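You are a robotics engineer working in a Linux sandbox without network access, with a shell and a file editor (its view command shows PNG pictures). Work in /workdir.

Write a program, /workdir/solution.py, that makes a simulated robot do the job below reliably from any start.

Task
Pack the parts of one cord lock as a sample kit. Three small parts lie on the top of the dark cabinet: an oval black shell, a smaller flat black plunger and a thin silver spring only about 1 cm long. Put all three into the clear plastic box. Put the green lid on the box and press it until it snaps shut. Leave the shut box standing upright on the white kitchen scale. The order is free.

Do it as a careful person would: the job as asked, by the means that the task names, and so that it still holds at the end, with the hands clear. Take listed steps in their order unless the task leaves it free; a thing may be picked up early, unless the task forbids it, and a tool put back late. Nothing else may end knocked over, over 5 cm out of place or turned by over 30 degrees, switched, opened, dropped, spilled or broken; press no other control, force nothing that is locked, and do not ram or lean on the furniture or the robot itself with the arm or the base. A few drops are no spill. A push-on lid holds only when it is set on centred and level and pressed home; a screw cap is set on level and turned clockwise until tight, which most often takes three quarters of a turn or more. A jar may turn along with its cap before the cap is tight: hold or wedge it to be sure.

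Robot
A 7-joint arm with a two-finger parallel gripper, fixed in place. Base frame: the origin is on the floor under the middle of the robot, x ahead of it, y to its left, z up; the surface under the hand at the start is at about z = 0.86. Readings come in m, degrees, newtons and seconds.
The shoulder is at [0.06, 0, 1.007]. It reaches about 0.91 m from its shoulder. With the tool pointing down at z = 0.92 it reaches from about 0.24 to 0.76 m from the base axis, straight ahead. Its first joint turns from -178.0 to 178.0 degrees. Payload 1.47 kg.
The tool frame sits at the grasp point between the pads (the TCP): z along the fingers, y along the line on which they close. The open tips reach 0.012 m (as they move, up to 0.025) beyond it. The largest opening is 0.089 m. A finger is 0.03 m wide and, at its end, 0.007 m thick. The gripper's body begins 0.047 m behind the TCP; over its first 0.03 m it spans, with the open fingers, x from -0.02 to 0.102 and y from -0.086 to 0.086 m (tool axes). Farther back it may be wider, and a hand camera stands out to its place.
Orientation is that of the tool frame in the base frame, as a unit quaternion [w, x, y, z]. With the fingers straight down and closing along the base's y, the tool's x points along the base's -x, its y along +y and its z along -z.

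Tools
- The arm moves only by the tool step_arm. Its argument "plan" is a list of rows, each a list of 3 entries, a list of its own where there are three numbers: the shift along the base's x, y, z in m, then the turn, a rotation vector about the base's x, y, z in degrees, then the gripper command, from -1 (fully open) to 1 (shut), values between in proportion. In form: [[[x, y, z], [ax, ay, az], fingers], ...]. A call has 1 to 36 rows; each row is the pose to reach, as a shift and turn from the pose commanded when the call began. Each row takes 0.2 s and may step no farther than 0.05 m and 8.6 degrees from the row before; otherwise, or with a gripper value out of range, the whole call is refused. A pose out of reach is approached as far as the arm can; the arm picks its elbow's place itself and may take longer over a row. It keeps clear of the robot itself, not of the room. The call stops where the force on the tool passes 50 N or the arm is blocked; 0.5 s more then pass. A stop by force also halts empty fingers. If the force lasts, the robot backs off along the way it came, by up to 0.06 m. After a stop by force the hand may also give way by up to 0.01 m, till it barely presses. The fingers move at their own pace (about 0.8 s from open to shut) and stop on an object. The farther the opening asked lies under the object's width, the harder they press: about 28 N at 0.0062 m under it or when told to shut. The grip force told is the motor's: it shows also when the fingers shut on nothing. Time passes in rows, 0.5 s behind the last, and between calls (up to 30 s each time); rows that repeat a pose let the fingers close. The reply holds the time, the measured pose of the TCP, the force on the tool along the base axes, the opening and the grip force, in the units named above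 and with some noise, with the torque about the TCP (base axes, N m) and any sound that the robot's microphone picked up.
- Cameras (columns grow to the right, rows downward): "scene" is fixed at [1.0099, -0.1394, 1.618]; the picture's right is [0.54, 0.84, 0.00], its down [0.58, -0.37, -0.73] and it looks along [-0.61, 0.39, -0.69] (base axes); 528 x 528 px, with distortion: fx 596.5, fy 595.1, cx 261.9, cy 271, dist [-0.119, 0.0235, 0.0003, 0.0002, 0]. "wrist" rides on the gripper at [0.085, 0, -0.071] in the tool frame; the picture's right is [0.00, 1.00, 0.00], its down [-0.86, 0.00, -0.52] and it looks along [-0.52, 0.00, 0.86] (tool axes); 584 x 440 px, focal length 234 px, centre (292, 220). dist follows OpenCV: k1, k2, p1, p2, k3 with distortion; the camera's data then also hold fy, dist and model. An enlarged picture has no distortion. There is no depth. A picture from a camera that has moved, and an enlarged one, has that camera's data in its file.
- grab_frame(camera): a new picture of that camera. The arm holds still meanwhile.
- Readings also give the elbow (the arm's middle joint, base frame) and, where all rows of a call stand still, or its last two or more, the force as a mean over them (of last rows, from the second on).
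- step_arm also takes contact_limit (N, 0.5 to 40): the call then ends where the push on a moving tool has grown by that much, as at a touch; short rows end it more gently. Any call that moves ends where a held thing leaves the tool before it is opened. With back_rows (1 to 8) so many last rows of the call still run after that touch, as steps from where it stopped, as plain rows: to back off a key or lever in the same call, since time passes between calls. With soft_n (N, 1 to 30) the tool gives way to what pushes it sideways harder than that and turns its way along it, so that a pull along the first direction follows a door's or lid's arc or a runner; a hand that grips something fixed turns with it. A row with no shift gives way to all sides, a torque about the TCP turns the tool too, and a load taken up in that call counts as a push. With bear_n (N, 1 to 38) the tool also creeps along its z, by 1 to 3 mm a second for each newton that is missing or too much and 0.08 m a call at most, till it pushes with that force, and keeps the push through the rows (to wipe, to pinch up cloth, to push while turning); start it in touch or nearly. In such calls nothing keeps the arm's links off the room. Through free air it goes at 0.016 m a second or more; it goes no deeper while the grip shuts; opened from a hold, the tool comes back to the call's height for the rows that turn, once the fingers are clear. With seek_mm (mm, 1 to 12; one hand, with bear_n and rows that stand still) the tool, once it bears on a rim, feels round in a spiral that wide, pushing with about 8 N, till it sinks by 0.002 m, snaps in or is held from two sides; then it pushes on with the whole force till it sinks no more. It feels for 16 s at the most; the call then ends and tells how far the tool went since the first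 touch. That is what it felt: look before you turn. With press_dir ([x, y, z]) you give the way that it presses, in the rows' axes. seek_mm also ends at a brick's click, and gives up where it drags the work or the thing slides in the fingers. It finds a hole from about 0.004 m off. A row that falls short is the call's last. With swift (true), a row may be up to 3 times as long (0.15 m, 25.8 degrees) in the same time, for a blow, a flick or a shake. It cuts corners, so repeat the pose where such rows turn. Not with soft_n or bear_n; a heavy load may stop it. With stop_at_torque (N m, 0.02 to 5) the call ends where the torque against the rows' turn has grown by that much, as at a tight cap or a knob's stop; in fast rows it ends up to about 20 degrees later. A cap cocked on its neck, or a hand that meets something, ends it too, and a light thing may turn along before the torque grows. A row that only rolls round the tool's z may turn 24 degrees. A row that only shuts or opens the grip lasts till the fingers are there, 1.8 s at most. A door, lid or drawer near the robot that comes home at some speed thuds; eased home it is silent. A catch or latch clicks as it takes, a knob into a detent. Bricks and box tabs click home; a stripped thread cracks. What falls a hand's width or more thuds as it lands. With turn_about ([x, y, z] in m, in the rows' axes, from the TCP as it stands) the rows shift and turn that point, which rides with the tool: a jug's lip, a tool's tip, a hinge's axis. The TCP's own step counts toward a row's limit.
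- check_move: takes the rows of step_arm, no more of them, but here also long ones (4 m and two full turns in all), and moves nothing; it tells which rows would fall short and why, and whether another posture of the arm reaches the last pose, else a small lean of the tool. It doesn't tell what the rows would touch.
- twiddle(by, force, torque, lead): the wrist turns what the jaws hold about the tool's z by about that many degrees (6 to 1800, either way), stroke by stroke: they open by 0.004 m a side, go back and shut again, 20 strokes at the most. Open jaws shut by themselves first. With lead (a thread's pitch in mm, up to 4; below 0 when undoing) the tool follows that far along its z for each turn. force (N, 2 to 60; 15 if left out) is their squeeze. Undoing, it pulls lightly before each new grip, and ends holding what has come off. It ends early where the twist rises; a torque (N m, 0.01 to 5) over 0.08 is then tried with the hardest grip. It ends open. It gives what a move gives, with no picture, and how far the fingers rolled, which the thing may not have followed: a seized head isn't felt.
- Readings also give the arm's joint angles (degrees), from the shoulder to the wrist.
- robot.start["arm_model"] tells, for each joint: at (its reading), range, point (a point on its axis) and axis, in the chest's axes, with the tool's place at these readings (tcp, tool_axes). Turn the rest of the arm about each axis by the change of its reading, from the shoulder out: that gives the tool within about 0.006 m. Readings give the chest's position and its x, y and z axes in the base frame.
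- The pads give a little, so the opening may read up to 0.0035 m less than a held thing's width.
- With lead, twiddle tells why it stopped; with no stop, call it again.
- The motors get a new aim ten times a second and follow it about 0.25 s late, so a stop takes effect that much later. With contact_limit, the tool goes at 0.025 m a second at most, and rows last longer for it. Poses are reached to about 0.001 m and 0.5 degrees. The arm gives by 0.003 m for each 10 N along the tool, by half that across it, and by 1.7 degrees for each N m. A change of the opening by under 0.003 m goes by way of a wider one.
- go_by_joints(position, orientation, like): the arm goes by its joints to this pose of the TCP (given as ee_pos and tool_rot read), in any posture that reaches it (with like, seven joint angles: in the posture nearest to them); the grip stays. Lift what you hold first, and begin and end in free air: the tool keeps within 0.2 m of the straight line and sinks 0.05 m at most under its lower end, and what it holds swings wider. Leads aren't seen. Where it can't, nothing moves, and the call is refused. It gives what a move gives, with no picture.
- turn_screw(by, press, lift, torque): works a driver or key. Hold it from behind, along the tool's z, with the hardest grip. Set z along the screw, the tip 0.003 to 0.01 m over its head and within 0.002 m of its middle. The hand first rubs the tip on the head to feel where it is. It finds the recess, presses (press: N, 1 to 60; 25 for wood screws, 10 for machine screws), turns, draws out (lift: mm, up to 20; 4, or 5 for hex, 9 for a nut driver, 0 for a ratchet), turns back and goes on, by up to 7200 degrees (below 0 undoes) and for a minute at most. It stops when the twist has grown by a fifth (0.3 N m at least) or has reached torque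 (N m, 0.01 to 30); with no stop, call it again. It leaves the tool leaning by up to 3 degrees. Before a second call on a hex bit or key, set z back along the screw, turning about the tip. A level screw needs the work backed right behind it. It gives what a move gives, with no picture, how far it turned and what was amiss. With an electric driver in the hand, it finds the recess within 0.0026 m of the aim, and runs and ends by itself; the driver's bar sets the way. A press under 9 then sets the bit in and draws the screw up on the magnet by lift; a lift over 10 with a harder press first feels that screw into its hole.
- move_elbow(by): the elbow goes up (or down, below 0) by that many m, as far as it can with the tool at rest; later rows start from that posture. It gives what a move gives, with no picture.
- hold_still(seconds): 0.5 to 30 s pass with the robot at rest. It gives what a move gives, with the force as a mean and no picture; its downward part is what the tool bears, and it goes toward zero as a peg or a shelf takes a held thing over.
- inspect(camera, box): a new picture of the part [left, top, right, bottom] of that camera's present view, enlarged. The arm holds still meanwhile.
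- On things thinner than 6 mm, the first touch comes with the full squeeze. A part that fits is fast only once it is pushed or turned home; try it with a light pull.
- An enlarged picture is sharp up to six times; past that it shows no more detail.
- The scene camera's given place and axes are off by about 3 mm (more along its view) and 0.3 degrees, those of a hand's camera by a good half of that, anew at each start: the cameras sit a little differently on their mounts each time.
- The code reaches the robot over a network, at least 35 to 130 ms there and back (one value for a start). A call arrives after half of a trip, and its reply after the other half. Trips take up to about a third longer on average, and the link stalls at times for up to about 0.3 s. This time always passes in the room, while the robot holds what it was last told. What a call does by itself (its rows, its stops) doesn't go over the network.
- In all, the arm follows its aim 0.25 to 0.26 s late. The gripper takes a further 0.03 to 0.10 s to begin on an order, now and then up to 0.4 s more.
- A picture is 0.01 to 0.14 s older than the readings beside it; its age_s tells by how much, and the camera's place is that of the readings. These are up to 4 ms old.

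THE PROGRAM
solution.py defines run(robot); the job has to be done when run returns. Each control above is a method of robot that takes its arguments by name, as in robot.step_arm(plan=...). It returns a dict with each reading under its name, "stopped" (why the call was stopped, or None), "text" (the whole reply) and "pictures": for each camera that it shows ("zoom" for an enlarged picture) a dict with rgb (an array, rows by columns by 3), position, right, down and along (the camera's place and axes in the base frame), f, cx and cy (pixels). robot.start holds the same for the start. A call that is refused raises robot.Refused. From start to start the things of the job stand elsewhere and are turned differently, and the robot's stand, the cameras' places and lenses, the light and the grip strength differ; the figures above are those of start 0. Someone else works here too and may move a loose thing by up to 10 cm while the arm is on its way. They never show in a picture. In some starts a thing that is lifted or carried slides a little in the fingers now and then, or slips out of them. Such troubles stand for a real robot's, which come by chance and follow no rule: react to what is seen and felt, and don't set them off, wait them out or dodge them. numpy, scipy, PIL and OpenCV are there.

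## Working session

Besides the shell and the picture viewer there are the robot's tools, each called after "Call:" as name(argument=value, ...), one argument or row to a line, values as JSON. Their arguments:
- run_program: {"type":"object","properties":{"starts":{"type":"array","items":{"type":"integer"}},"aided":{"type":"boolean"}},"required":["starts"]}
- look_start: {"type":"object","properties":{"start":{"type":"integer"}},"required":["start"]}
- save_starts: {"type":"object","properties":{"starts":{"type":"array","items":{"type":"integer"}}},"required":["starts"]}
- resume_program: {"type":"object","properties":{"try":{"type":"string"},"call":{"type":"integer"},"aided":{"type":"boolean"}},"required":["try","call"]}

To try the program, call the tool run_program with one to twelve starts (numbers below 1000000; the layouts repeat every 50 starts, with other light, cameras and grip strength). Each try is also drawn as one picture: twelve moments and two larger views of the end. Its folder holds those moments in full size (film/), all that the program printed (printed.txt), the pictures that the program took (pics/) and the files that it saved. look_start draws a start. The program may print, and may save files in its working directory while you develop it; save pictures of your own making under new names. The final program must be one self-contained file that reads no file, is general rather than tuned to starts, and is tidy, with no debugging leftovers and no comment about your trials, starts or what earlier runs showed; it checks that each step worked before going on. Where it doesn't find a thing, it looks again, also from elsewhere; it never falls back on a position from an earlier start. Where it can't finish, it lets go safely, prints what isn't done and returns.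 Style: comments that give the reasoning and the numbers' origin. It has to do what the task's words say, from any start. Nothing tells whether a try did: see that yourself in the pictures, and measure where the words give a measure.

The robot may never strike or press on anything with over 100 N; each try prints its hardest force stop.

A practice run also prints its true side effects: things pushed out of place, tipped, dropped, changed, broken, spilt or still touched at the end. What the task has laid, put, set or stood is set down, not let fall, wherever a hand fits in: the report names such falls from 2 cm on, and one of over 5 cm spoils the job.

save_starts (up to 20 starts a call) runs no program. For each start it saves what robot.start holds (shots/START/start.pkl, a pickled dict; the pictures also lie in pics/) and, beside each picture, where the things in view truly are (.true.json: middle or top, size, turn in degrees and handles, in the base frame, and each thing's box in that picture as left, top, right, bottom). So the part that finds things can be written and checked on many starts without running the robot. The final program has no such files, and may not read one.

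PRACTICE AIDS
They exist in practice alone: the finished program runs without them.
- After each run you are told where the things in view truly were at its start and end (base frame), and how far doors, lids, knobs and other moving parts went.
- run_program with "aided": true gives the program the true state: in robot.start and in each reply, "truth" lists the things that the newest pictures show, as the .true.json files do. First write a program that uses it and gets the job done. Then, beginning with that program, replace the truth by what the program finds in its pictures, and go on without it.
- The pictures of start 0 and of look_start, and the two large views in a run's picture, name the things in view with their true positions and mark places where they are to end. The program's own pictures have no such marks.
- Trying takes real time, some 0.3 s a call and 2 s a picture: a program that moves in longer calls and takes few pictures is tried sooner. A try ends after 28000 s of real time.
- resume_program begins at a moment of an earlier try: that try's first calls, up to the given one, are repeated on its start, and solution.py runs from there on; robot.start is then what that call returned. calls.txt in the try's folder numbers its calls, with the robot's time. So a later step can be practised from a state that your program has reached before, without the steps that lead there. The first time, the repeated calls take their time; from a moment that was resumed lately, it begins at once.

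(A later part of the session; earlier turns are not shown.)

Call:
resume_program(
  try="015_start0",
  call=106,
  aided=true,
)

```text
start 0: the program ran to its end; ended at 309 s after 40 calls; force stops 0; side effects: box/cap is still touched; picture: runs/022_start0/film.png
truly, at the start (base frame, m): cord lock shell middle [0.32, 0.202, 0.863], turned 152.0 degrees; spare lidded box middle [0.639, 0.226, 0.89], turned 142.0 degrees; cord lock plunger middle [0.424, 0.358, 0.862], turned 102.0 degrees; kitchen scale pan top [0.478, 0.523, 0.878], turned -45.0 degrees; lid middle [0.479, 0.086, 0.878], turned 45.0 degrees
truly, at the end (base frame, m): spare lidded box middle [0.446, 0.495, 0.908], turned -45.0 degrees; lid middle [0.446, 0.495, 0.952], turned 135.0 degrees; kitchen scale tare button middle [0.443, 0.411, 0.879], slid to -0.0 (shut 0.0, open 0.002); kitchen scale middle [0.465, 0.51, 0.869], turned -45.0 degrees
truly, parts that move: kitchen scale tare button slides from 0 (shut) to 2 (open) mm: -0 at the start, -0 to -0 on the way, -0 at the end
[0.0002 0.0422 0.0303]
18 (0, 0, 0) z 0.9695 lid 0.939 0 -0.7 -0.7 box moved 0.7 -2.1 0 -45.0 None 0.0121
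18 (0, 1.2, 0) z 0.9695 lid 0.939 1 0.7 0.7 box moved -0.7 -0.7 0 -45.0 None 0.0121
18 STOP 15 (0, -1.2, 0) z 0.9788 lid 0.947 2 0.0 1.4 box moved 0.7 -3.5 0 -45.0 None 0.0121
18 (0, 1.2, 1) z 0.9694 lid 0.939 1 -0.7 0.7 box moved -0.7 -0.7 0 -44.0 None 0.0121
18 (0, -1.2, -1) z 0.9694 lid 0.939 1 0.0 0.0 box moved -0.7 -3.5 0 -44.0 None 0.0121
18 (0.8, 0, 0) z 0.9694 lid 0.939 1 0.0 0.0 box moved -0.0 -1.4 0 -45.0 None 0.0121
18 STOP 16 (-0.8, 0, 0) z 0.9781 lid 0.947 1 -0.7 0.7 box moved -1.4 -2.8 0 -45.0 None 0.0121
18 (0, 0, 0) z 0.9694 lid 0.939 1 -0.7 -0.7 box moved 0.7 -0.7 0 -45.0 None 0.0121
18 (0, 0, 0.7) z 0.9694 lid 0.939 1 0.0 0.0 box moved 0.7 -0.7 0 -44.0 None 0.0121
18 STOP 16 (0, 0, -0.7) z 0.9763 lid 0.945 1 0.0 0.0 box moved 0.0 0.0 0 -45.0 None 0.0121
```

```bash
cd /workdir; ls; cd dev; wc -l *.py; cat build.sh; cat p0_head.py p1_geom.py
```

```text
dev
pics
runs
shots
solution.py
start0
   17 collect.py
   15 data.py
   15 e1.py
   21 e10.py
   26 e11.py
   15 e2.py
   41 e3.py
    8 e4.py
   14 e5.py
    7 e6.py
   17 e7.py
   24 e8.py
   16 e9.py
   63 lib0.py
   14 mont.py
   19 ortho0.py
   15 p0_head.py
   98 p1_geom.py
  164 p2_vision.py
   53 p3_parts.py
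  113 p4_arm.py
  198 p5_room.py
  311 p6_job.py
   25 rough.py
   12 sheet.py
   13 t_cab.py
   11 t_miss.py
   12 t_out.py
   18 t_part.py
    7 t_s.py
   20 t_shape.py
   61 tail.py
    7 truth.py
 1470 total
cd /workdir/dev; cat p0_head.py p1_geom.py p2_vision.py p3_parts.py p4_arm.py p5_room.py p6_job.py > ../solution.py
[ "$1" = final ] || cat tail.py $1 >> ../solution.py
python -c "import ast;ast.parse(open('/workdir/solution.py').read())"
import itertools

import cv2
import numpy as np
from scipy import fft, ndimage, optimize
from scipy.spatial.transform import Rotation

# ------------------------------------------------------------------ robot and things
UP = np.array([0.0, 0.0, 1.0])
SHOULDER = np.array([0.06, 0.0, 1.007])
TABLE_Z = 0.86          # the task's figure for the cabinet top; every descent ends by touch
FULL_OPEN = 0.0885      # opening at gripper command -1
TIP = 0.025             # reach of the tips beyond the TCP at openings under 0.035
CAMERA = np.array([0.085, 0.0, -0.071])     # wrist camera in the tool frame
CAMERA_LEAN = 31.2      # it looks this many degrees towards the fingers


class Mishap(Exception):
    """A step did not work; the job goes on from a fresh look."""


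# ------------------------------------------------------------------ geometry
def wrap(angle, period=360.0):
    return (angle + period / 2) % period - period / 2


def unit(heading):
    return np.array([np.cos(np.radians(heading)), np.sin(np.radians(heading)), 0.0])


def heading_of(vector):
    return float(np.degrees(np.arctan2(vector[1], vector[0])))


def at_height(point, z):
    return np.array([point[0], point[1], z])


def flat_distance(a, b):
    return float(np.hypot(a[0] - b[0], a[1] - b[1]))


class Pose:
    """A tool pose. With the fingers down, heading is the way to the camera (the tool's x);
    pitch then swings the fingers towards the camera's side, roll towards the tool's y."""

    def __init__(self, p, heading, pitch=0.0, roll=0.0):
        self.p, self.heading, self.pitch, self.roll = np.array(p, float), heading, pitch, roll
        down = np.column_stack([unit(heading), unit(heading - 90), -UP])
        self.R = down @ Rotation.from_euler("YX", [pitch, -roll], degrees=True).as_matrix()

    @staticmethod
    def from_reading(reply):
        w, x, y, z = reply["tool_rot"]
        matrix = np.diag([1, -1, -1]) @ Rotation.from_quat([x, y, z, w]).as_matrix()
        yaw, pitch, roll = Rotation.from_matrix(matrix).as_euler("ZYX", degrees=True)
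        return Pose(reply["ee_pos"], -yaw, pitch, -roll)

    def at(self, p):
        return Pose(p, self.heading, self.pitch, self.roll)

    def shifted(self, shift):
        return self.at(self.p + shift)

    def blend(self, other, f):
        return Pose(self.p + f * (other.p - self.p), self.heading + f * (other.heading - self.heading),
                    self.pitch + f * (other.pitch - self.pitch), self.roll + f * (other.roll - self.roll))

    def turn_to(self, other):
        return Rotation.from_matrix(other.R @ self.R.T).as_rotvec(degrees=True)

    def world(self, points):
        return self.p + np.asarray(points) @ self.R.T

    def local(self, points):
        return (np.asarray(points) - self.p) @ self.R


class View:
    """One picture with its camera."""

    def __init__(self, picture):
        self.rgb = np.ascontiguousarray(picture["rgb"])
        self.height, self.width = self.rgb.shape[:2]
        self.position = np.array(picture["position"], float)
        self.axes = np.array([picture["right"], picture["down"], picture["along"]], float)
        self.f, self.fy = picture["f"], picture.get("fy", picture["f"])
        self.cx, self.cy = picture["cx"], picture["cy"]
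        self.dist = picture.get("dist")

    def project(self, points):
        """Pixel of each point; far outside the picture for points behind the camera."""
        q = (np.asarray(points) - self.position) @ self.axes.T
        depth = np.maximum(q[..., 2], 1e-3)
        x, y = q[..., 0] / depth, q[..., 1] / depth
        if self.dist is not None:
            k1, k2, p1, p2, k3 = self.dist
            r2 = np.minimum(x * x + y * y, 1.0)     # the polynomial folds back outside the field of view
            k = 1 + r2 * (k1 + r2 * (k2 + r2 * k3))
            x, y = (x * k + 2 * p1 * x * y + p2 * (r2 + 2 * x * x),
                    y * k + 2 * p2 * x * y + p1 * (r2 + 2 * y * y))
        return self.f * x + self.cx, self.fy * y + self.cy

    def sample(self, points, step=0.0):
        """Colours at the points, smoothed for a grid of that step, and which points are in the picture."""
        u, v = self.project(points)
        rgb = self.rgb.astype("f4")
        pixels = step * self.f / np.linalg.norm(points.reshape(-1, 3).mean(axis=0) - self.position)
        if pixels > 1.2:
            rgb = cv2.GaussianBlur(rgb, (0, 0), 0.4 * pixels)
        flat = [np.clip(c, -9, 9999).reshape(len(c), -1).astype("f4") for c in (u, v)]
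        colours = cv2.remap(rgb, *flat, cv2.INTER_LINEAR, borderMode=cv2.BORDER_REPLICATE)
        return colours.reshape(points.shape), (u > 0) & (u < self.width - 1) & (v > 0) & (v < self.height - 1)
```

```bash
cd /workdir/dev; cat p2_vision.py p3_parts.py
```

```text
class Plan:
    """A square of a level plane, redrawn from a picture as if seen from straight above.
    Columns run along the base's x, rows along its y."""

    def __init__(self, view, centre, half, step):
        self.view, self.centre, self.step = view, np.array(centre, float), step
        self.middle = int(half / step)
        rows, columns = np.mgrid[:2 * self.middle + 1, :2 * self.middle + 1]
        self.points = self.place(columns, rows)
        self.rgb, self.seen = view.sample(self.points, step)

    def place(self, column, row):
        offset = np.stack([column - self.middle, row - self.middle, np.zeros_like(row)], axis=-1)
        return self.centre + offset * self.step


class Frame:
    """The top of a thing that lies level; its own x runs along its length."""

    def __init__(self, centre, heading, length=0.0, width=0.0):
        self.centre, self.heading, self.length, self.width = np.array(centre, float), heading, length, width
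        self.along, self.across = unit(heading), unit(heading + 90)

    def world(self, x, y=0.0):
        return self.centre + np.multiply.outer(x, self.along) + np.multiply.outer(y, self.across)

    def local(self, points):
        offset = np.asarray(points) - self.centre
        return offset @ self.along, offset @ self.across

    def moved(self, centre, heading):
        return Frame(centre, heading, self.length, self.width)

    def covers(self, points, margin=0.0):
        x, y = self.local(points)
        return (abs(x) < self.length / 2 + margin) & (abs(y) < self.width / 2 + margin)


# ------------------------------------------------------------------ seeing the large things
def tones(rgb):
    """Log colours: their differences do not depend on exposure or colour cast. The offset tames dark grain."""
    return np.log(rgb + 12.0)


def greenness(rgb):
    tone = tones(rgb)
    return tone[..., 1] - np.maximum(tone[..., 0], tone[..., 2])


def is_wood(rgb):
    """Dark and reddish. The pink floor is as red but far lighter; walls and the hand are grey."""
    red, green, blue = np.moveaxis(rgb, -1, 0)
    return (red > 1.22 * green) & (red > 1.3 * blue) & (red > 22) & (red + green + blue < 250)


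class Outline:
    """The top edge of a thing: a rounded rectangle, as points with outward normals (complex numbers)."""

    def __init__(self, name, length, width, corner, green=None):
        self.name, self.length, self.width, self.green = name, length, width, green
        a, b = length / 2 - corner, width / 2 - corner
        hubs = [complex(a, b), complex(-a, b), complex(-a, -b), complex(a, -b)]
        points, normals = [], []
        for k, hub in enumerate(hubs):
            arc = np.exp(0.5j * np.pi * (k + np.linspace(0, 1, 8)))
            side = np.linspace(hub, hubs[(k + 1) % 4], int(abs(hub - hubs[(k + 1) % 4]) / 0.004))[1:-1]
            points += [*(hub + corner * arc), *(side + corner * arc[-1])]
            normals += [*arc, *np.full(len(side), arc[-1])]
        self.points, self.normals = np.array(points), np.array(normals)

    def match(self, view, around, half, allowed=None):
        """Best place in a square of the plane through `around`, and the share of the outline that has
        an edge along it there. Edges count by direction alone, since the clear box is lighter than
        the wood but darker than the scale."""
        plan = Plan(view, around, half + self.length / 2, 0.0025)
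        tone = cv2.GaussianBlur(tones(plan.rgb), (0, 0), 1.0)
        slope = np.gradient(tone, axis=1) + 1j * np.gradient(tone, axis=0)
        # Squaring drops the slope's sign; 0.025 a cell is steeper than wood grain, flatter than the box.
        field = (slope ** 2).sum(-1) / ((abs(slope) ** 2).sum(-1) + 0.025 ** 2)
        field *= ndimage.binary_erosion(plan.seen, iterations=3)
        wanted = plan.seen if allowed is None else plan.seen & allowed(plan.points)
        if self.green is not None:
            wanted = wanted & ((cv2.blur(greenness(plan.rgb), (20, 20)) > 0.1) == self.green)
        size = [fft.next_fast_len(len(field) + 60)] * 2      # padded, so that the outline cannot wrap round
        spectrum = fft.fft2(field.astype("c8"), size)
        best = 0.0, None
        for heading in range(0, 180, 3):
            turn = np.exp(1j * np.radians(heading))
            cells = np.round(self.points * turn / plan.step)
            kernel = np.zeros(size, "c8")
            kernel[cells.imag.astype(int), cells.real.astype(int)] = (self.normals * turn) ** 2 / len(cells)
            score = wanted * fft.ifft2(spectrum * fft.fft2(kernel).conj()).real[:len(field), :len(field)]
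            row, column = np.unravel_index(score.argmax(), score.shape)
            if score[row, column] > best[0]:
                best = float(score[row, column]), Frame(plan.place(column, row), heading, self.length, self.width)
        return best

    def refine(self, view, frame):
        """Fit the outline to the outermost sharp edge near it. Its apparent size gives its height.
        Returns the share of points that fit within 1 mm, and the better frame."""
        points, normals = self.points, self.normals
        model = np.column_stack([normals.real, normals.imag, (normals / points).imag * abs(points) ** 2,
                                 (normals * points.conj()).real])       # shift x, shift y, turn, growth
        share = 0.0
        for window in (0.006, 0.004, 0.002):
            offsets = np.arange(window, -window, -0.0002)
            strip = points[:, None, None] + normals[:, None, None] * (
                offsets[:, None] + 1j * np.linspace(-0.0015, 0.0015, 5))
            rgb, seen = view.sample(frame.world(strip.real, strip.imag))
            rgb = rgb.mean(axis=2)
            profile = np.clip(greenness(rgb), 0, 0.25)[..., None] if self.green else tones(rgb)
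            slope = np.linalg.norm(ndimage.gaussian_filter1d(profile, 2.5, axis=1, order=1), axis=-1) / 0.2
            peaks = (slope == ndimage.maximum_filter1d(slope, 15, axis=1)) & (slope > 0.04)    # per mm
            peaks[:, [0, -1]] = False
            found = peaks.any(axis=1) & seen.all(axis=(1, 2))
            if found.mean() < 0.25:
                return 0.0, frame
            edge = offsets[peaks.argmax(axis=1)][found]
            fit = optimize.least_squares(lambda q: model[found] @ q - edge, np.zeros(4), x_scale="jac",
                                         loss="cauchy", f_scale=0.0005)
            share = np.sum(abs(fit.fun) < 0.001) / len(points)
            centre = view.position + (frame.world(*fit.x[:2]) - view.position) / (1 + fit.x[3])
            frame = frame.moved(centre, frame.heading + np.degrees(fit.x[2]))
        return share, frame


BOX = Outline("box", 0.162, 0.090, 0.025, green=False)
LID = Outline("lid", 0.170, 0.098, 0.029, green=True)
SCALE = Outline("scale", 0.220, 0.170, 0.018)


def largest_wood(views):
    """Points of the largest patch of wood at the cabinet's height, and those on its border."""
    plans = [Plan(view, at_height(SHOULDER, TABLE_Z), 1.2, 0.005) for view in views]
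    wood = np.any([is_wood(plan.rgb) & plan.seen for plan in plans], axis=0)
    seen = ndimage.binary_erosion(np.any([plan.seen for plan in plans], axis=0), iterations=3)
    labels, _ = ndimage.label(ndimage.binary_opening(wood, iterations=4))
    patch = labels == np.bincount(labels[labels > 0], minlength=2)[1:].argmax() + 1
    return plans[0].points[patch], plans[0].points[patch & ~ndimage.binary_erosion(patch) & seen]


def find_cabinet(view):
    """The cabinet's top, with `across` pointing at the wall behind it. Its front and back edges
    are the longest straight borders of the wood. None unless they lie a cabinet's depth apart."""
    points, border = largest_wood([view])
    if len(border) < 100:
        return None

    def counts(offsets):        # border points in each centimetre, from -2 m on
        return np.bincount(((offsets + 2) / 0.01).astype(int))

    heading = max(np.arange(0, 180, 0.5), key=lambda h: np.sum(counts(border @ unit(h + 90)) ** 2))
    if unit(heading + 90) @ (points.mean(axis=0) - SHOULDER) < 0:
        heading += 180
    axes = Frame([0, 0, TABLE_Z], heading)
    (x, y), edges = axes.local(points), axes.local(border)[1]
    front, back = (counts(edges[side * (edges - y.mean()) > 0.1]) for side in (-1, 1))
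    if min(front.max(initial=0), back.max(initial=0)) < 20:
        return None
    front, back = front.argmax() * 0.01 - 1.995, back.argmax() * 0.01 - 1.995
    centre = axes.world((x.min() + x.max()) / 2, (front + back) / 2)
    return Frame(centre, heading, np.ptp(x), back - front) if 0.35 < back - front < 0.7 else None


# ------------------------------------------------------------------ seeing the small parts
PART_HEIGHT = {"shell": 0.007, "plunger": 0.004, "spring": 0.003}


class Part(Frame):
    def __init__(self, centre, heading, length, width):
        super().__init__(centre, heading, length, width)
        # Shell 22 x 15 mm, plunger 16 x 12 mm, spring 12 x 3 mm; blur adds about 1 mm.
        self.kind = "shell" if length > 0.0205 else "plunger" if width > 0.0062 else "spring"


def find_parts(view, around, half, on_wood):
    """Small sharp things on a plain ground in the plane through `around`. All three are greyer
    than the wood, which their shadows are not; on a light ground the black ones are far darker."""
    plan = Plan(view, around, half, 0.0005)
    tone = cv2.GaussianBlur(tones(plan.rgb), (0, 0), 1.0)
    light, red = tone.mean(axis=-1), cv2.GaussianBlur(tone[..., 0] - tone[..., 2], (0, 0), 0.7)
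    sharpness = np.hypot(*np.gradient(light)) / 0.5     # per mm: 0.02 on wood, over 0.2 on a part

    def ground(channel):        # the median over 40 mm, twice the largest part
        coarse = cv2.resize(channel, None, fx=0.2, fy=0.2, interpolation=cv2.INTER_AREA)
        return cv2.resize(ndimage.median_filter(coarse, 17), channel.shape[::-1])

    contrast = ground(red) - red
    if not on_wood:
        contrast = np.maximum(contrast, 0.35 * (ground(light) - light))
    # Cutting at half the local peak keeps grey streaks of the grain from joining a part.
    odd = contrast > np.clip(0.5 * ndimage.maximum_filter(contrast, 41), 0.1, 0.17)
    odd = ndimage.binary_fill_holes(ndimage.binary_closing(odd, iterations=2))
    labels, _ = ndimage.label(ndimage.binary_opening(odd))
    parts = []
    for label, (rows, columns) in enumerate(ndimage.find_objects(labels), 1):
        if min(rows.start, columns.start) < 8:
            continue
        window = np.s_[rows.start - 8:rows.stop + 8, columns.start - 8:columns.stop + 8]
        blob = labels[window] == label
        if not 60 < blob.sum() < 1700 or not plan.seen[window].all():       # 15 to 425 square mm
            continue
        distance = ndimage.distance_transform_edt(~blob)
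        ring = (distance > 3) & (distance < 8)
        ring_red, ring_light = red[window][ring], light[window][ring]
        mixed = (abs(ring_red - np.median(ring_red)) > 0.13) | (abs(ring_light - np.median(ring_light)) > 0.6)
        if mixed.mean() > 0.25 or np.percentile(sharpness[window][blob], 85) < 0.1:
            continue        # a corner of something large, or a soft stain
        cells = np.argwhere(blob)[:, ::-1]
        axes = np.linalg.eigh(np.cov(cells.T))[1]
        width, length = (np.ptp(cells @ axes, axis=0) + 1) * plan.step
        if 0.008 < length < 0.028 and width < 0.021:
            column, row = cells.mean(axis=0) + (columns.start - 8, rows.start - 8)
            parts.append(Part(plan.place(column, row), heading_of(axes[:, 1]), length, width))
    return parts
```

```bash
cd /workdir/dev; cat p4_arm.py p5_room.py
```

```text
# ------------------------------------------------------------------ the arm
def azimuth(point):
    return heading_of(point - SHOULDER)


def facing(heading, point):
    """The same heading, counted from straight outwards, so that turns never cross the wrist's stop."""
    return azimuth(point) + wrap(heading - azimuth(point))


def in_reach(pose):
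    """By the arm model, the wrist's hinge lies 0.247 m behind the TCP and 0.076 m off the tool's axis,
    and the arm spans 0.649 m to it; 0.01 m stays in hand. Nearer than 0.19 m the arm meets itself."""
    offset = pose.world([0, 0, -0.247]) - SHOULDER
    along = offset @ pose.R[:, 2]
    aside = np.sqrt(max(offset @ offset - along ** 2, 0.0))
    return np.hypot(along, aside - 0.076) < 0.639 and np.hypot(*offset[:2]) > 0.19


def hull(opening):
    """Points on the hand in the tool frame, as slices from the fingertips up to the wrist."""
    half = opening / 2
    slices = [(-0.015, 0.015, half + 0.007, TIP), (-0.016, 0.016, half + 0.016, TIP - 0.018),
              (-0.018, 0.018, half + 0.035, TIP - 0.058), (-0.02, 0.112, 0.086, -0.047),
              (-0.07, 0.112, 0.086, -0.1), (-0.055, 0.055, 0.055, -0.3)]
    return np.array([(x, y, z) for back, front, side, z in slices
                     for x in np.linspace(back, front, 5) for y in np.linspace(-side, side, 7)])


def steps(start, poses, stride, turn=8.0):
    """Rows from start through the poses, none longer than stride metres or turn degrees."""
    rows = []
    for pose in poses:
        angle = abs(pose.heading - start.heading) + np.hypot(pose.pitch - start.pitch, pose.roll - start.roll)
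        count = int(max(np.linalg.norm(pose.p - start.p) / stride, angle / turn) - 1e-6) + 1
        rows += [start.blend(pose, (k + 1) / count) for k in range(count)]
        start = pose
    return rows


class Arm:
    def __init__(self, robot):
        self.robot = robot
        self.opening = FULL_OPEN        # as commanded; `width` is what the fingers read
        self.snapped = False
        self.read(robot.start)

    def read(self, reply):
        pose = Pose.from_reading(reply)
        middle = azimuth(pose.p) - reply["joint angles"][6]     # tells which way the wrist is wound
        self.pose = Pose(pose.p, middle + wrap(pose.heading - middle), pose.pitch, pose.roll)
        self.width = reply["grip_width"]
        self.snapped |= "snap" in str(reply.get("heard"))

    def run(self, rows, **options):
        """Follow the rows; returns why the arm stopped, or None. They count from the measured pose,
        which takes out the arm's standing error."""
        origin, fingers = self.pose, float(np.clip(1 - 2 * self.opening / FULL_OPEN, -1, 1))
        size = 36 if abs(rows[-1].heading - origin.heading) < 120 else 20       # under half a turn a call
        for first in range(0, len(rows), size):
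            part = rows[first:first + size]
            plan = [[(row.p - origin.p).tolist(), origin.turn_to(row).tolist(), fingers] for row in part]
            reply = self.robot.step_arm(plan=plan, **options)
            self.read(reply)
            if reply["stopped"]:
                return reply["stopped"]
            origin = part[-1]
        return None

    def move(self, poses, stride=0.04):
        rows = steps(self.pose, poses, stride)
        stopped = self.run(rows + rows[-1:] * 2)
        if stopped:
            raise Mishap(f"the arm stopped: {stopped}")

    def rise(self, height):
        self.move([self.pose.shifted(UP * height)], 0.01)

    def settle(self, goal):
        """Take out the millimetre or two that a long move leaves."""
        for _ in range(3):
            if np.linalg.norm(goal.p - self.pose.p) < 0.0004 and np.linalg.norm(self.pose.turn_to(goal)) < 0.25:
                return
            self.move([goal], 0.005)
        if np.linalg.norm(goal.p - self.pose.p) > 0.004:
            raise Mishap("the arm fell short")

    def grip(self, opening):
        self.opening = opening
        self.run([self.pose] * 3)

    def feel(self, goal, slow=0.008, beyond=0.005, force=1.5):
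        """Go down to the goal until something is touched: at 25 mm/s, and from `slow` above it at 5 mm/s,
        at which the arm's lag of 0.25 s adds only about 2 N. Returns how far above the goal that was."""
        near = goal.shifted(UP * min(slow, self.pose.p[2] - goal.p[2]))
        rows = steps(self.pose, [near], 0.005) + steps(near, [goal.shifted(-UP * beyond)], 0.001)
        stopped = self.run(rows, contact_limit=force)
        return self.pose.p[2] - goal.p[2] if stopped else -np.inf

    def picture(self):
        return View(self.robot.grab_frame(camera="wrist")["pictures"]["wrist"])

    def close_up(self, point, radius):
        """Enlarged picture of a level patch, kept above row 238, where the fingertips come in."""
        x, y, z = self.pose.local(point) - CAMERA
        sine, cosine = np.sin(np.radians(CAMERA_LEAN)), np.cos(np.radians(CAMERA_LEAN))
        scale = 234 / (z * cosine - x * sine)       # pixels per metre there
        half = np.array([584 / 440, 1]) * np.clip(1.1 * radius * scale, 37, 118)
        middle = np.clip([292 + y * scale, 220 - (x * cosine + z * sine) * scale], half, (584, 238) - half)
        box = [int(edge) for edge in (*(middle - half), *(middle + half))]
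        return View(self.robot.inspect(camera="wrist", box=box)["pictures"]["zoom"])


# ------------------------------------------------------------------ moving and looking in the room
SCALE_Z = TABLE_Z + 0.018       # top of the scale
BOX_RIM = 0.060                 # the box's outline above its foot
BOX_FLOOR = 0.003
LID_RIM = 0.024                 # the lid's outline above the feet of its two tabs
LID_SEAT = 0.0065               # and above the box's outline when it is on
HEIGHTS = {"scale": [SCALE_Z], "box": [TABLE_Z + BOX_RIM, SCALE_Z + BOX_RIM],
           "lid": [TABLE_Z + LID_RIM, SCALE_Z + BOX_RIM + LID_SEAT]}


class Room:
    """What is known of the cabinet and the things on it, and how the hand gets about among them."""

    def __init__(self, arm):
        self.arm = arm
        self.cabinet = None
        self.things = {}                # name: where it was last seen
        self.load = np.zeros((0, 3))    # corners of what the hand carries, in the tool frame

    def past_wall(self, points):
        if self.cabinet is None:
            return -np.inf
        return self.cabinet.local(points)[1].max() - self.cabinet.width / 2

    def headroom(self, points, margin, ignore=()):
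        """Least height of the points over the cabinet and the things on it, widened by the margin."""
        ground = np.full(len(points), TABLE_Z)
        for name, thing in self.things.items():
            if name not in ignore:      # tops lie up to 4 mm above the outlines
                ground = np.maximum(ground, thing.covers(points, margin) * (thing.centre[2] + 0.004))
        return (points[:, 2] - ground).min()

    def allows(self, pose, opening=0.04):
        """In reach, with the wrist well off its stop (175 degrees) and the hand off the wall."""
        return (in_reach(pose) and abs(pose.heading - azimuth(pose.p)) < 140
                and self.past_wall(pose.world(hull(opening))) < -0.005)

    def travel(self, goal):
        """Go to the goal no higher than need be, so that nothing can fall far: 15 mm over whatever
        comes within 35 mm, which covers the corners that the arm cuts. Loads go at 0.1 m/s."""
        arm = self.arm
        shape = np.vstack([hull(max(arm.width, arm.opening)), self.load])
        stride = 0.02 if len(self.load) else 0.035
        path = []
        for pose in [arm.pose] + steps(arm.pose, [goal], stride):
            pose = pose.shifted(UP * max(0.015 - self.headroom(pose.world(shape), 0.035), 0.0))
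            if self.cabinet is not None:
                pose = pose.shifted(-self.cabinet.across * max(self.past_wall(pose.world(shape)) + 0.005, 0.0))
            for _ in range(30):
                if in_reach(pose):
                    break
                pose = pose.shifted(unit(azimuth(pose.p)) * np.copysign(0.004, 0.4 - flat_distance(pose.p, SHOULDER)))
            path.append(pose)
        z = np.array([pose.p[2] for pose in path])
        z = np.minimum(np.maximum.accumulate(z), np.maximum.accumulate(z[::-1])[::-1])      # no dips
        arm.move([pose.at(at_height(pose.p, h)) for pose, h in zip(path, z)] + [goal], 0.045)

    def viewpoint(self, point, distance, heading=None):
        """A pose with the camera as straight above the point as may be. A pitch of 12 degrees puts
        the point in the middle of the part of the picture that the fingers leave free."""
        outward = azimuth(point)
        heading = outward if heading is None else heading
        for back in sorted(np.arange(-0.2, 0.6, 0.01), key=abs):
            pitch = 12 + np.degrees(np.arctan2(back * np.cos(np.radians(heading - outward)), distance))
            pose = Pose(point + UP * distance - unit(outward) * back, heading, pitch)
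            pose = pose.shifted(-pose.R @ CAMERA)
            if self.allows(pose, FULL_OPEN):
                return pose
        raise Mishap("there is no place to look from")

    def look(self, point, distance, radius, heading=None):
        self.travel(self.viewpoint(point, distance, heading))
        return self.arm.close_up(point, radius)

    def overview(self, direction, radius):
        """A wide picture from 0.5 m above the cabinet, with the camera looking straight down."""
        self.arm.opening = FULL_OPEN
        pose = Pose(at_height(SHOULDER, TABLE_Z + 0.5) + radius * unit(direction), direction, CAMERA_LEAN)
        self.travel(pose.shifted(-pose.R @ CAMERA))
        return self.arm.picture()

    def survey(self):
        """Find the cabinet, starting towards the wood in the first pictures, then note the large things."""
        wood, _ = largest_wood([View(picture) for picture in self.arm.robot.start["pictures"].values()])
        wood = wood[np.linalg.norm(wood - SHOULDER, axis=1) < 0.85]
        direction = azimuth(wood.mean(axis=0)) if len(wood) else 0.0
        for turn in (0, 25, -25, 60, -60, 100, -100):
            view = self.overview(direction + turn, 0.47)
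            self.cabinet = find_cabinet(view)
            if self.cabinet is not None:
                break
        else:
            raise Mishap("the cabinet was not found")
        for outline in (SCALE, LID, BOX):
            self.spot(outline, view)

    def spot(self, outline, view, not_at=()):
        """Note the likeliest place of a large thing in a wide picture."""
        def allowed(points):
            free = self.cabinet.covers(points, 0.02)
            for place in not_at:
                free &= np.linalg.norm(points - at_height(place, points[0, 0, 2]), axis=-1) > 0.04
            return free

        found = [outline.match(view, at_height(self.cabinet.centre, z), self.cabinet.length / 2, allowed)
                 for z in HEIGHTS[outline.name]]
        score, frame = max(found, key=lambda pair: pair[0])
        if score > 0.45:
            self.things[outline.name] = frame

    def measure(self, outline, view, near):
        """The thing in a close picture, up to 0.12 m from `near`, and whether its outline fits well."""
        heights = np.array(HEIGHTS[outline.name])
        score, frame = max((outline.match(view, at_height(near, z), 0.12) for z in heights), key=lambda pair: pair[0])
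        if score < 0.4:
            return None, False
        share, fitted = outline.refine(view, frame)
        z = heights[abs(heights - fitted.centre[2]).argmin()]
        if share < 0.5 or abs(z - fitted.centre[2]) > 0.02:
            return frame, False
        ray = fitted.centre - view.position
        return fitted.moved(view.position + ray * (z - view.position[2]) / ray[2], fitted.heading), True

    def locate(self, outline, distance=0.3, heading=None):
        """Look closely where the thing was last seen and follow it if it has been moved;
        failing that, look over the whole cabinet from several places. Returns it and its picture."""
        tried = []
        for shift in (0.0, -0.25, 0.25, 0.0, None):
            for _ in range(3 * (outline.name in self.things)):
                last = self.things[outline.name]
                view = self.look(last.centre, distance, 0.13, heading)
                frame, good = self.measure(outline, view, last.centre)
                moved = frame is not None and flat_distance(frame.centre, last.centre) > 0.03
                if good or moved:
                    self.things[outline.name] = frame
                if good and not moved:
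                    return frame, view
                if not moved:
                    tried.append(last.centre)
                    break
            if shift is not None:
                middle = self.cabinet.world(shift)
                view = self.overview(azimuth(middle), np.clip(flat_distance(middle, SHOULDER), 0.42, 0.52))
                self.spot(outline, view, tried[1:])
        raise Mishap(f"the {outline.name} was not found")

    def on_wood(self, points, view):
        """Which points of the cabinet's top the picture shows bare, with 4 mm to spare."""
        bare = self.cabinet.covers(points, 0.01)
        for name in HEIGHTS.keys() & self.things.keys():
            thing = self.things[name]
            for z in np.linspace(TABLE_Z, thing.centre[2], 3):
                ray = points - view.position
                bare &= ~thing.covers(view.position + ray * (z - view.position[2]) / ray[..., 2:], 0.004)
        return bare

    def parts_on_cabinet(self, view, around, half):
        parts = find_parts(view, at_height(around, TABLE_Z + 0.003), half, on_wood=True)
        return [part for part in parts if self.on_wood(part.centre, view)]

    def locate_part(self, kind):
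        """Look closely where the part was last seen; else go over the cabinet patch by patch, nearest first,
        and then once more from lower down. Other parts are noted on the way. None if it is nowhere."""
        last = self.things.get(kind)
        origin = at_height(SHOULDER, TABLE_Z) if last is None else last.centre
        x, y = np.meshgrid(np.arange(-0.5, 0.51, 0.02) * self.cabinet.length,
                           np.arange(-0.5, 0.51, 0.04) * self.cabinet.width)
        spots = self.cabinet.world(x.ravel(), y.ravel())
        spots = spots[np.linalg.norm(spots - SHOULDER, axis=1) < 0.9]
        for distance, radius in ((0.42, 0.14), (0.32, 0.1)):
            left = spots
            while True:
                part = self.confirm_part(kind)
                if part is not None:
                    return part
                if len(left) < 4:
                    break
                nearest = left[np.linalg.norm(left - origin, axis=1).argmin()]
                middle = left[np.linalg.norm(left - nearest, axis=1) < 1.1 * radius].mean(axis=0)
                view = self.look(middle, distance, radius)
                for part in self.parts_on_cabinet(view, middle, 1.8 * radius):
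                    self.things[part.kind] = part
                u, v = view.project(left)       # a part is only found whole, so 30 pixels of border don't count
                seen = (abs(u - view.width / 2) < view.width / 2 - 30) & (abs(v - view.height / 2) < view.height / 2 - 30)
                left = left[~seen & (np.linalg.norm(left - nearest, axis=1) > 0.03)]
        return None

    def confirm_part(self, kind):
        last = self.things.pop(kind, None)
        if last is None:
            return None
        view = self.look(last.centre, 0.2, 0.05)
        parts = self.parts_on_cabinet(view, last.centre, 0.08)
        for part in sorted(parts, key=lambda part: -flat_distance(part.centre, last.centre)):
            self.things[part.kind] = part
        return self.things.get(kind)
```

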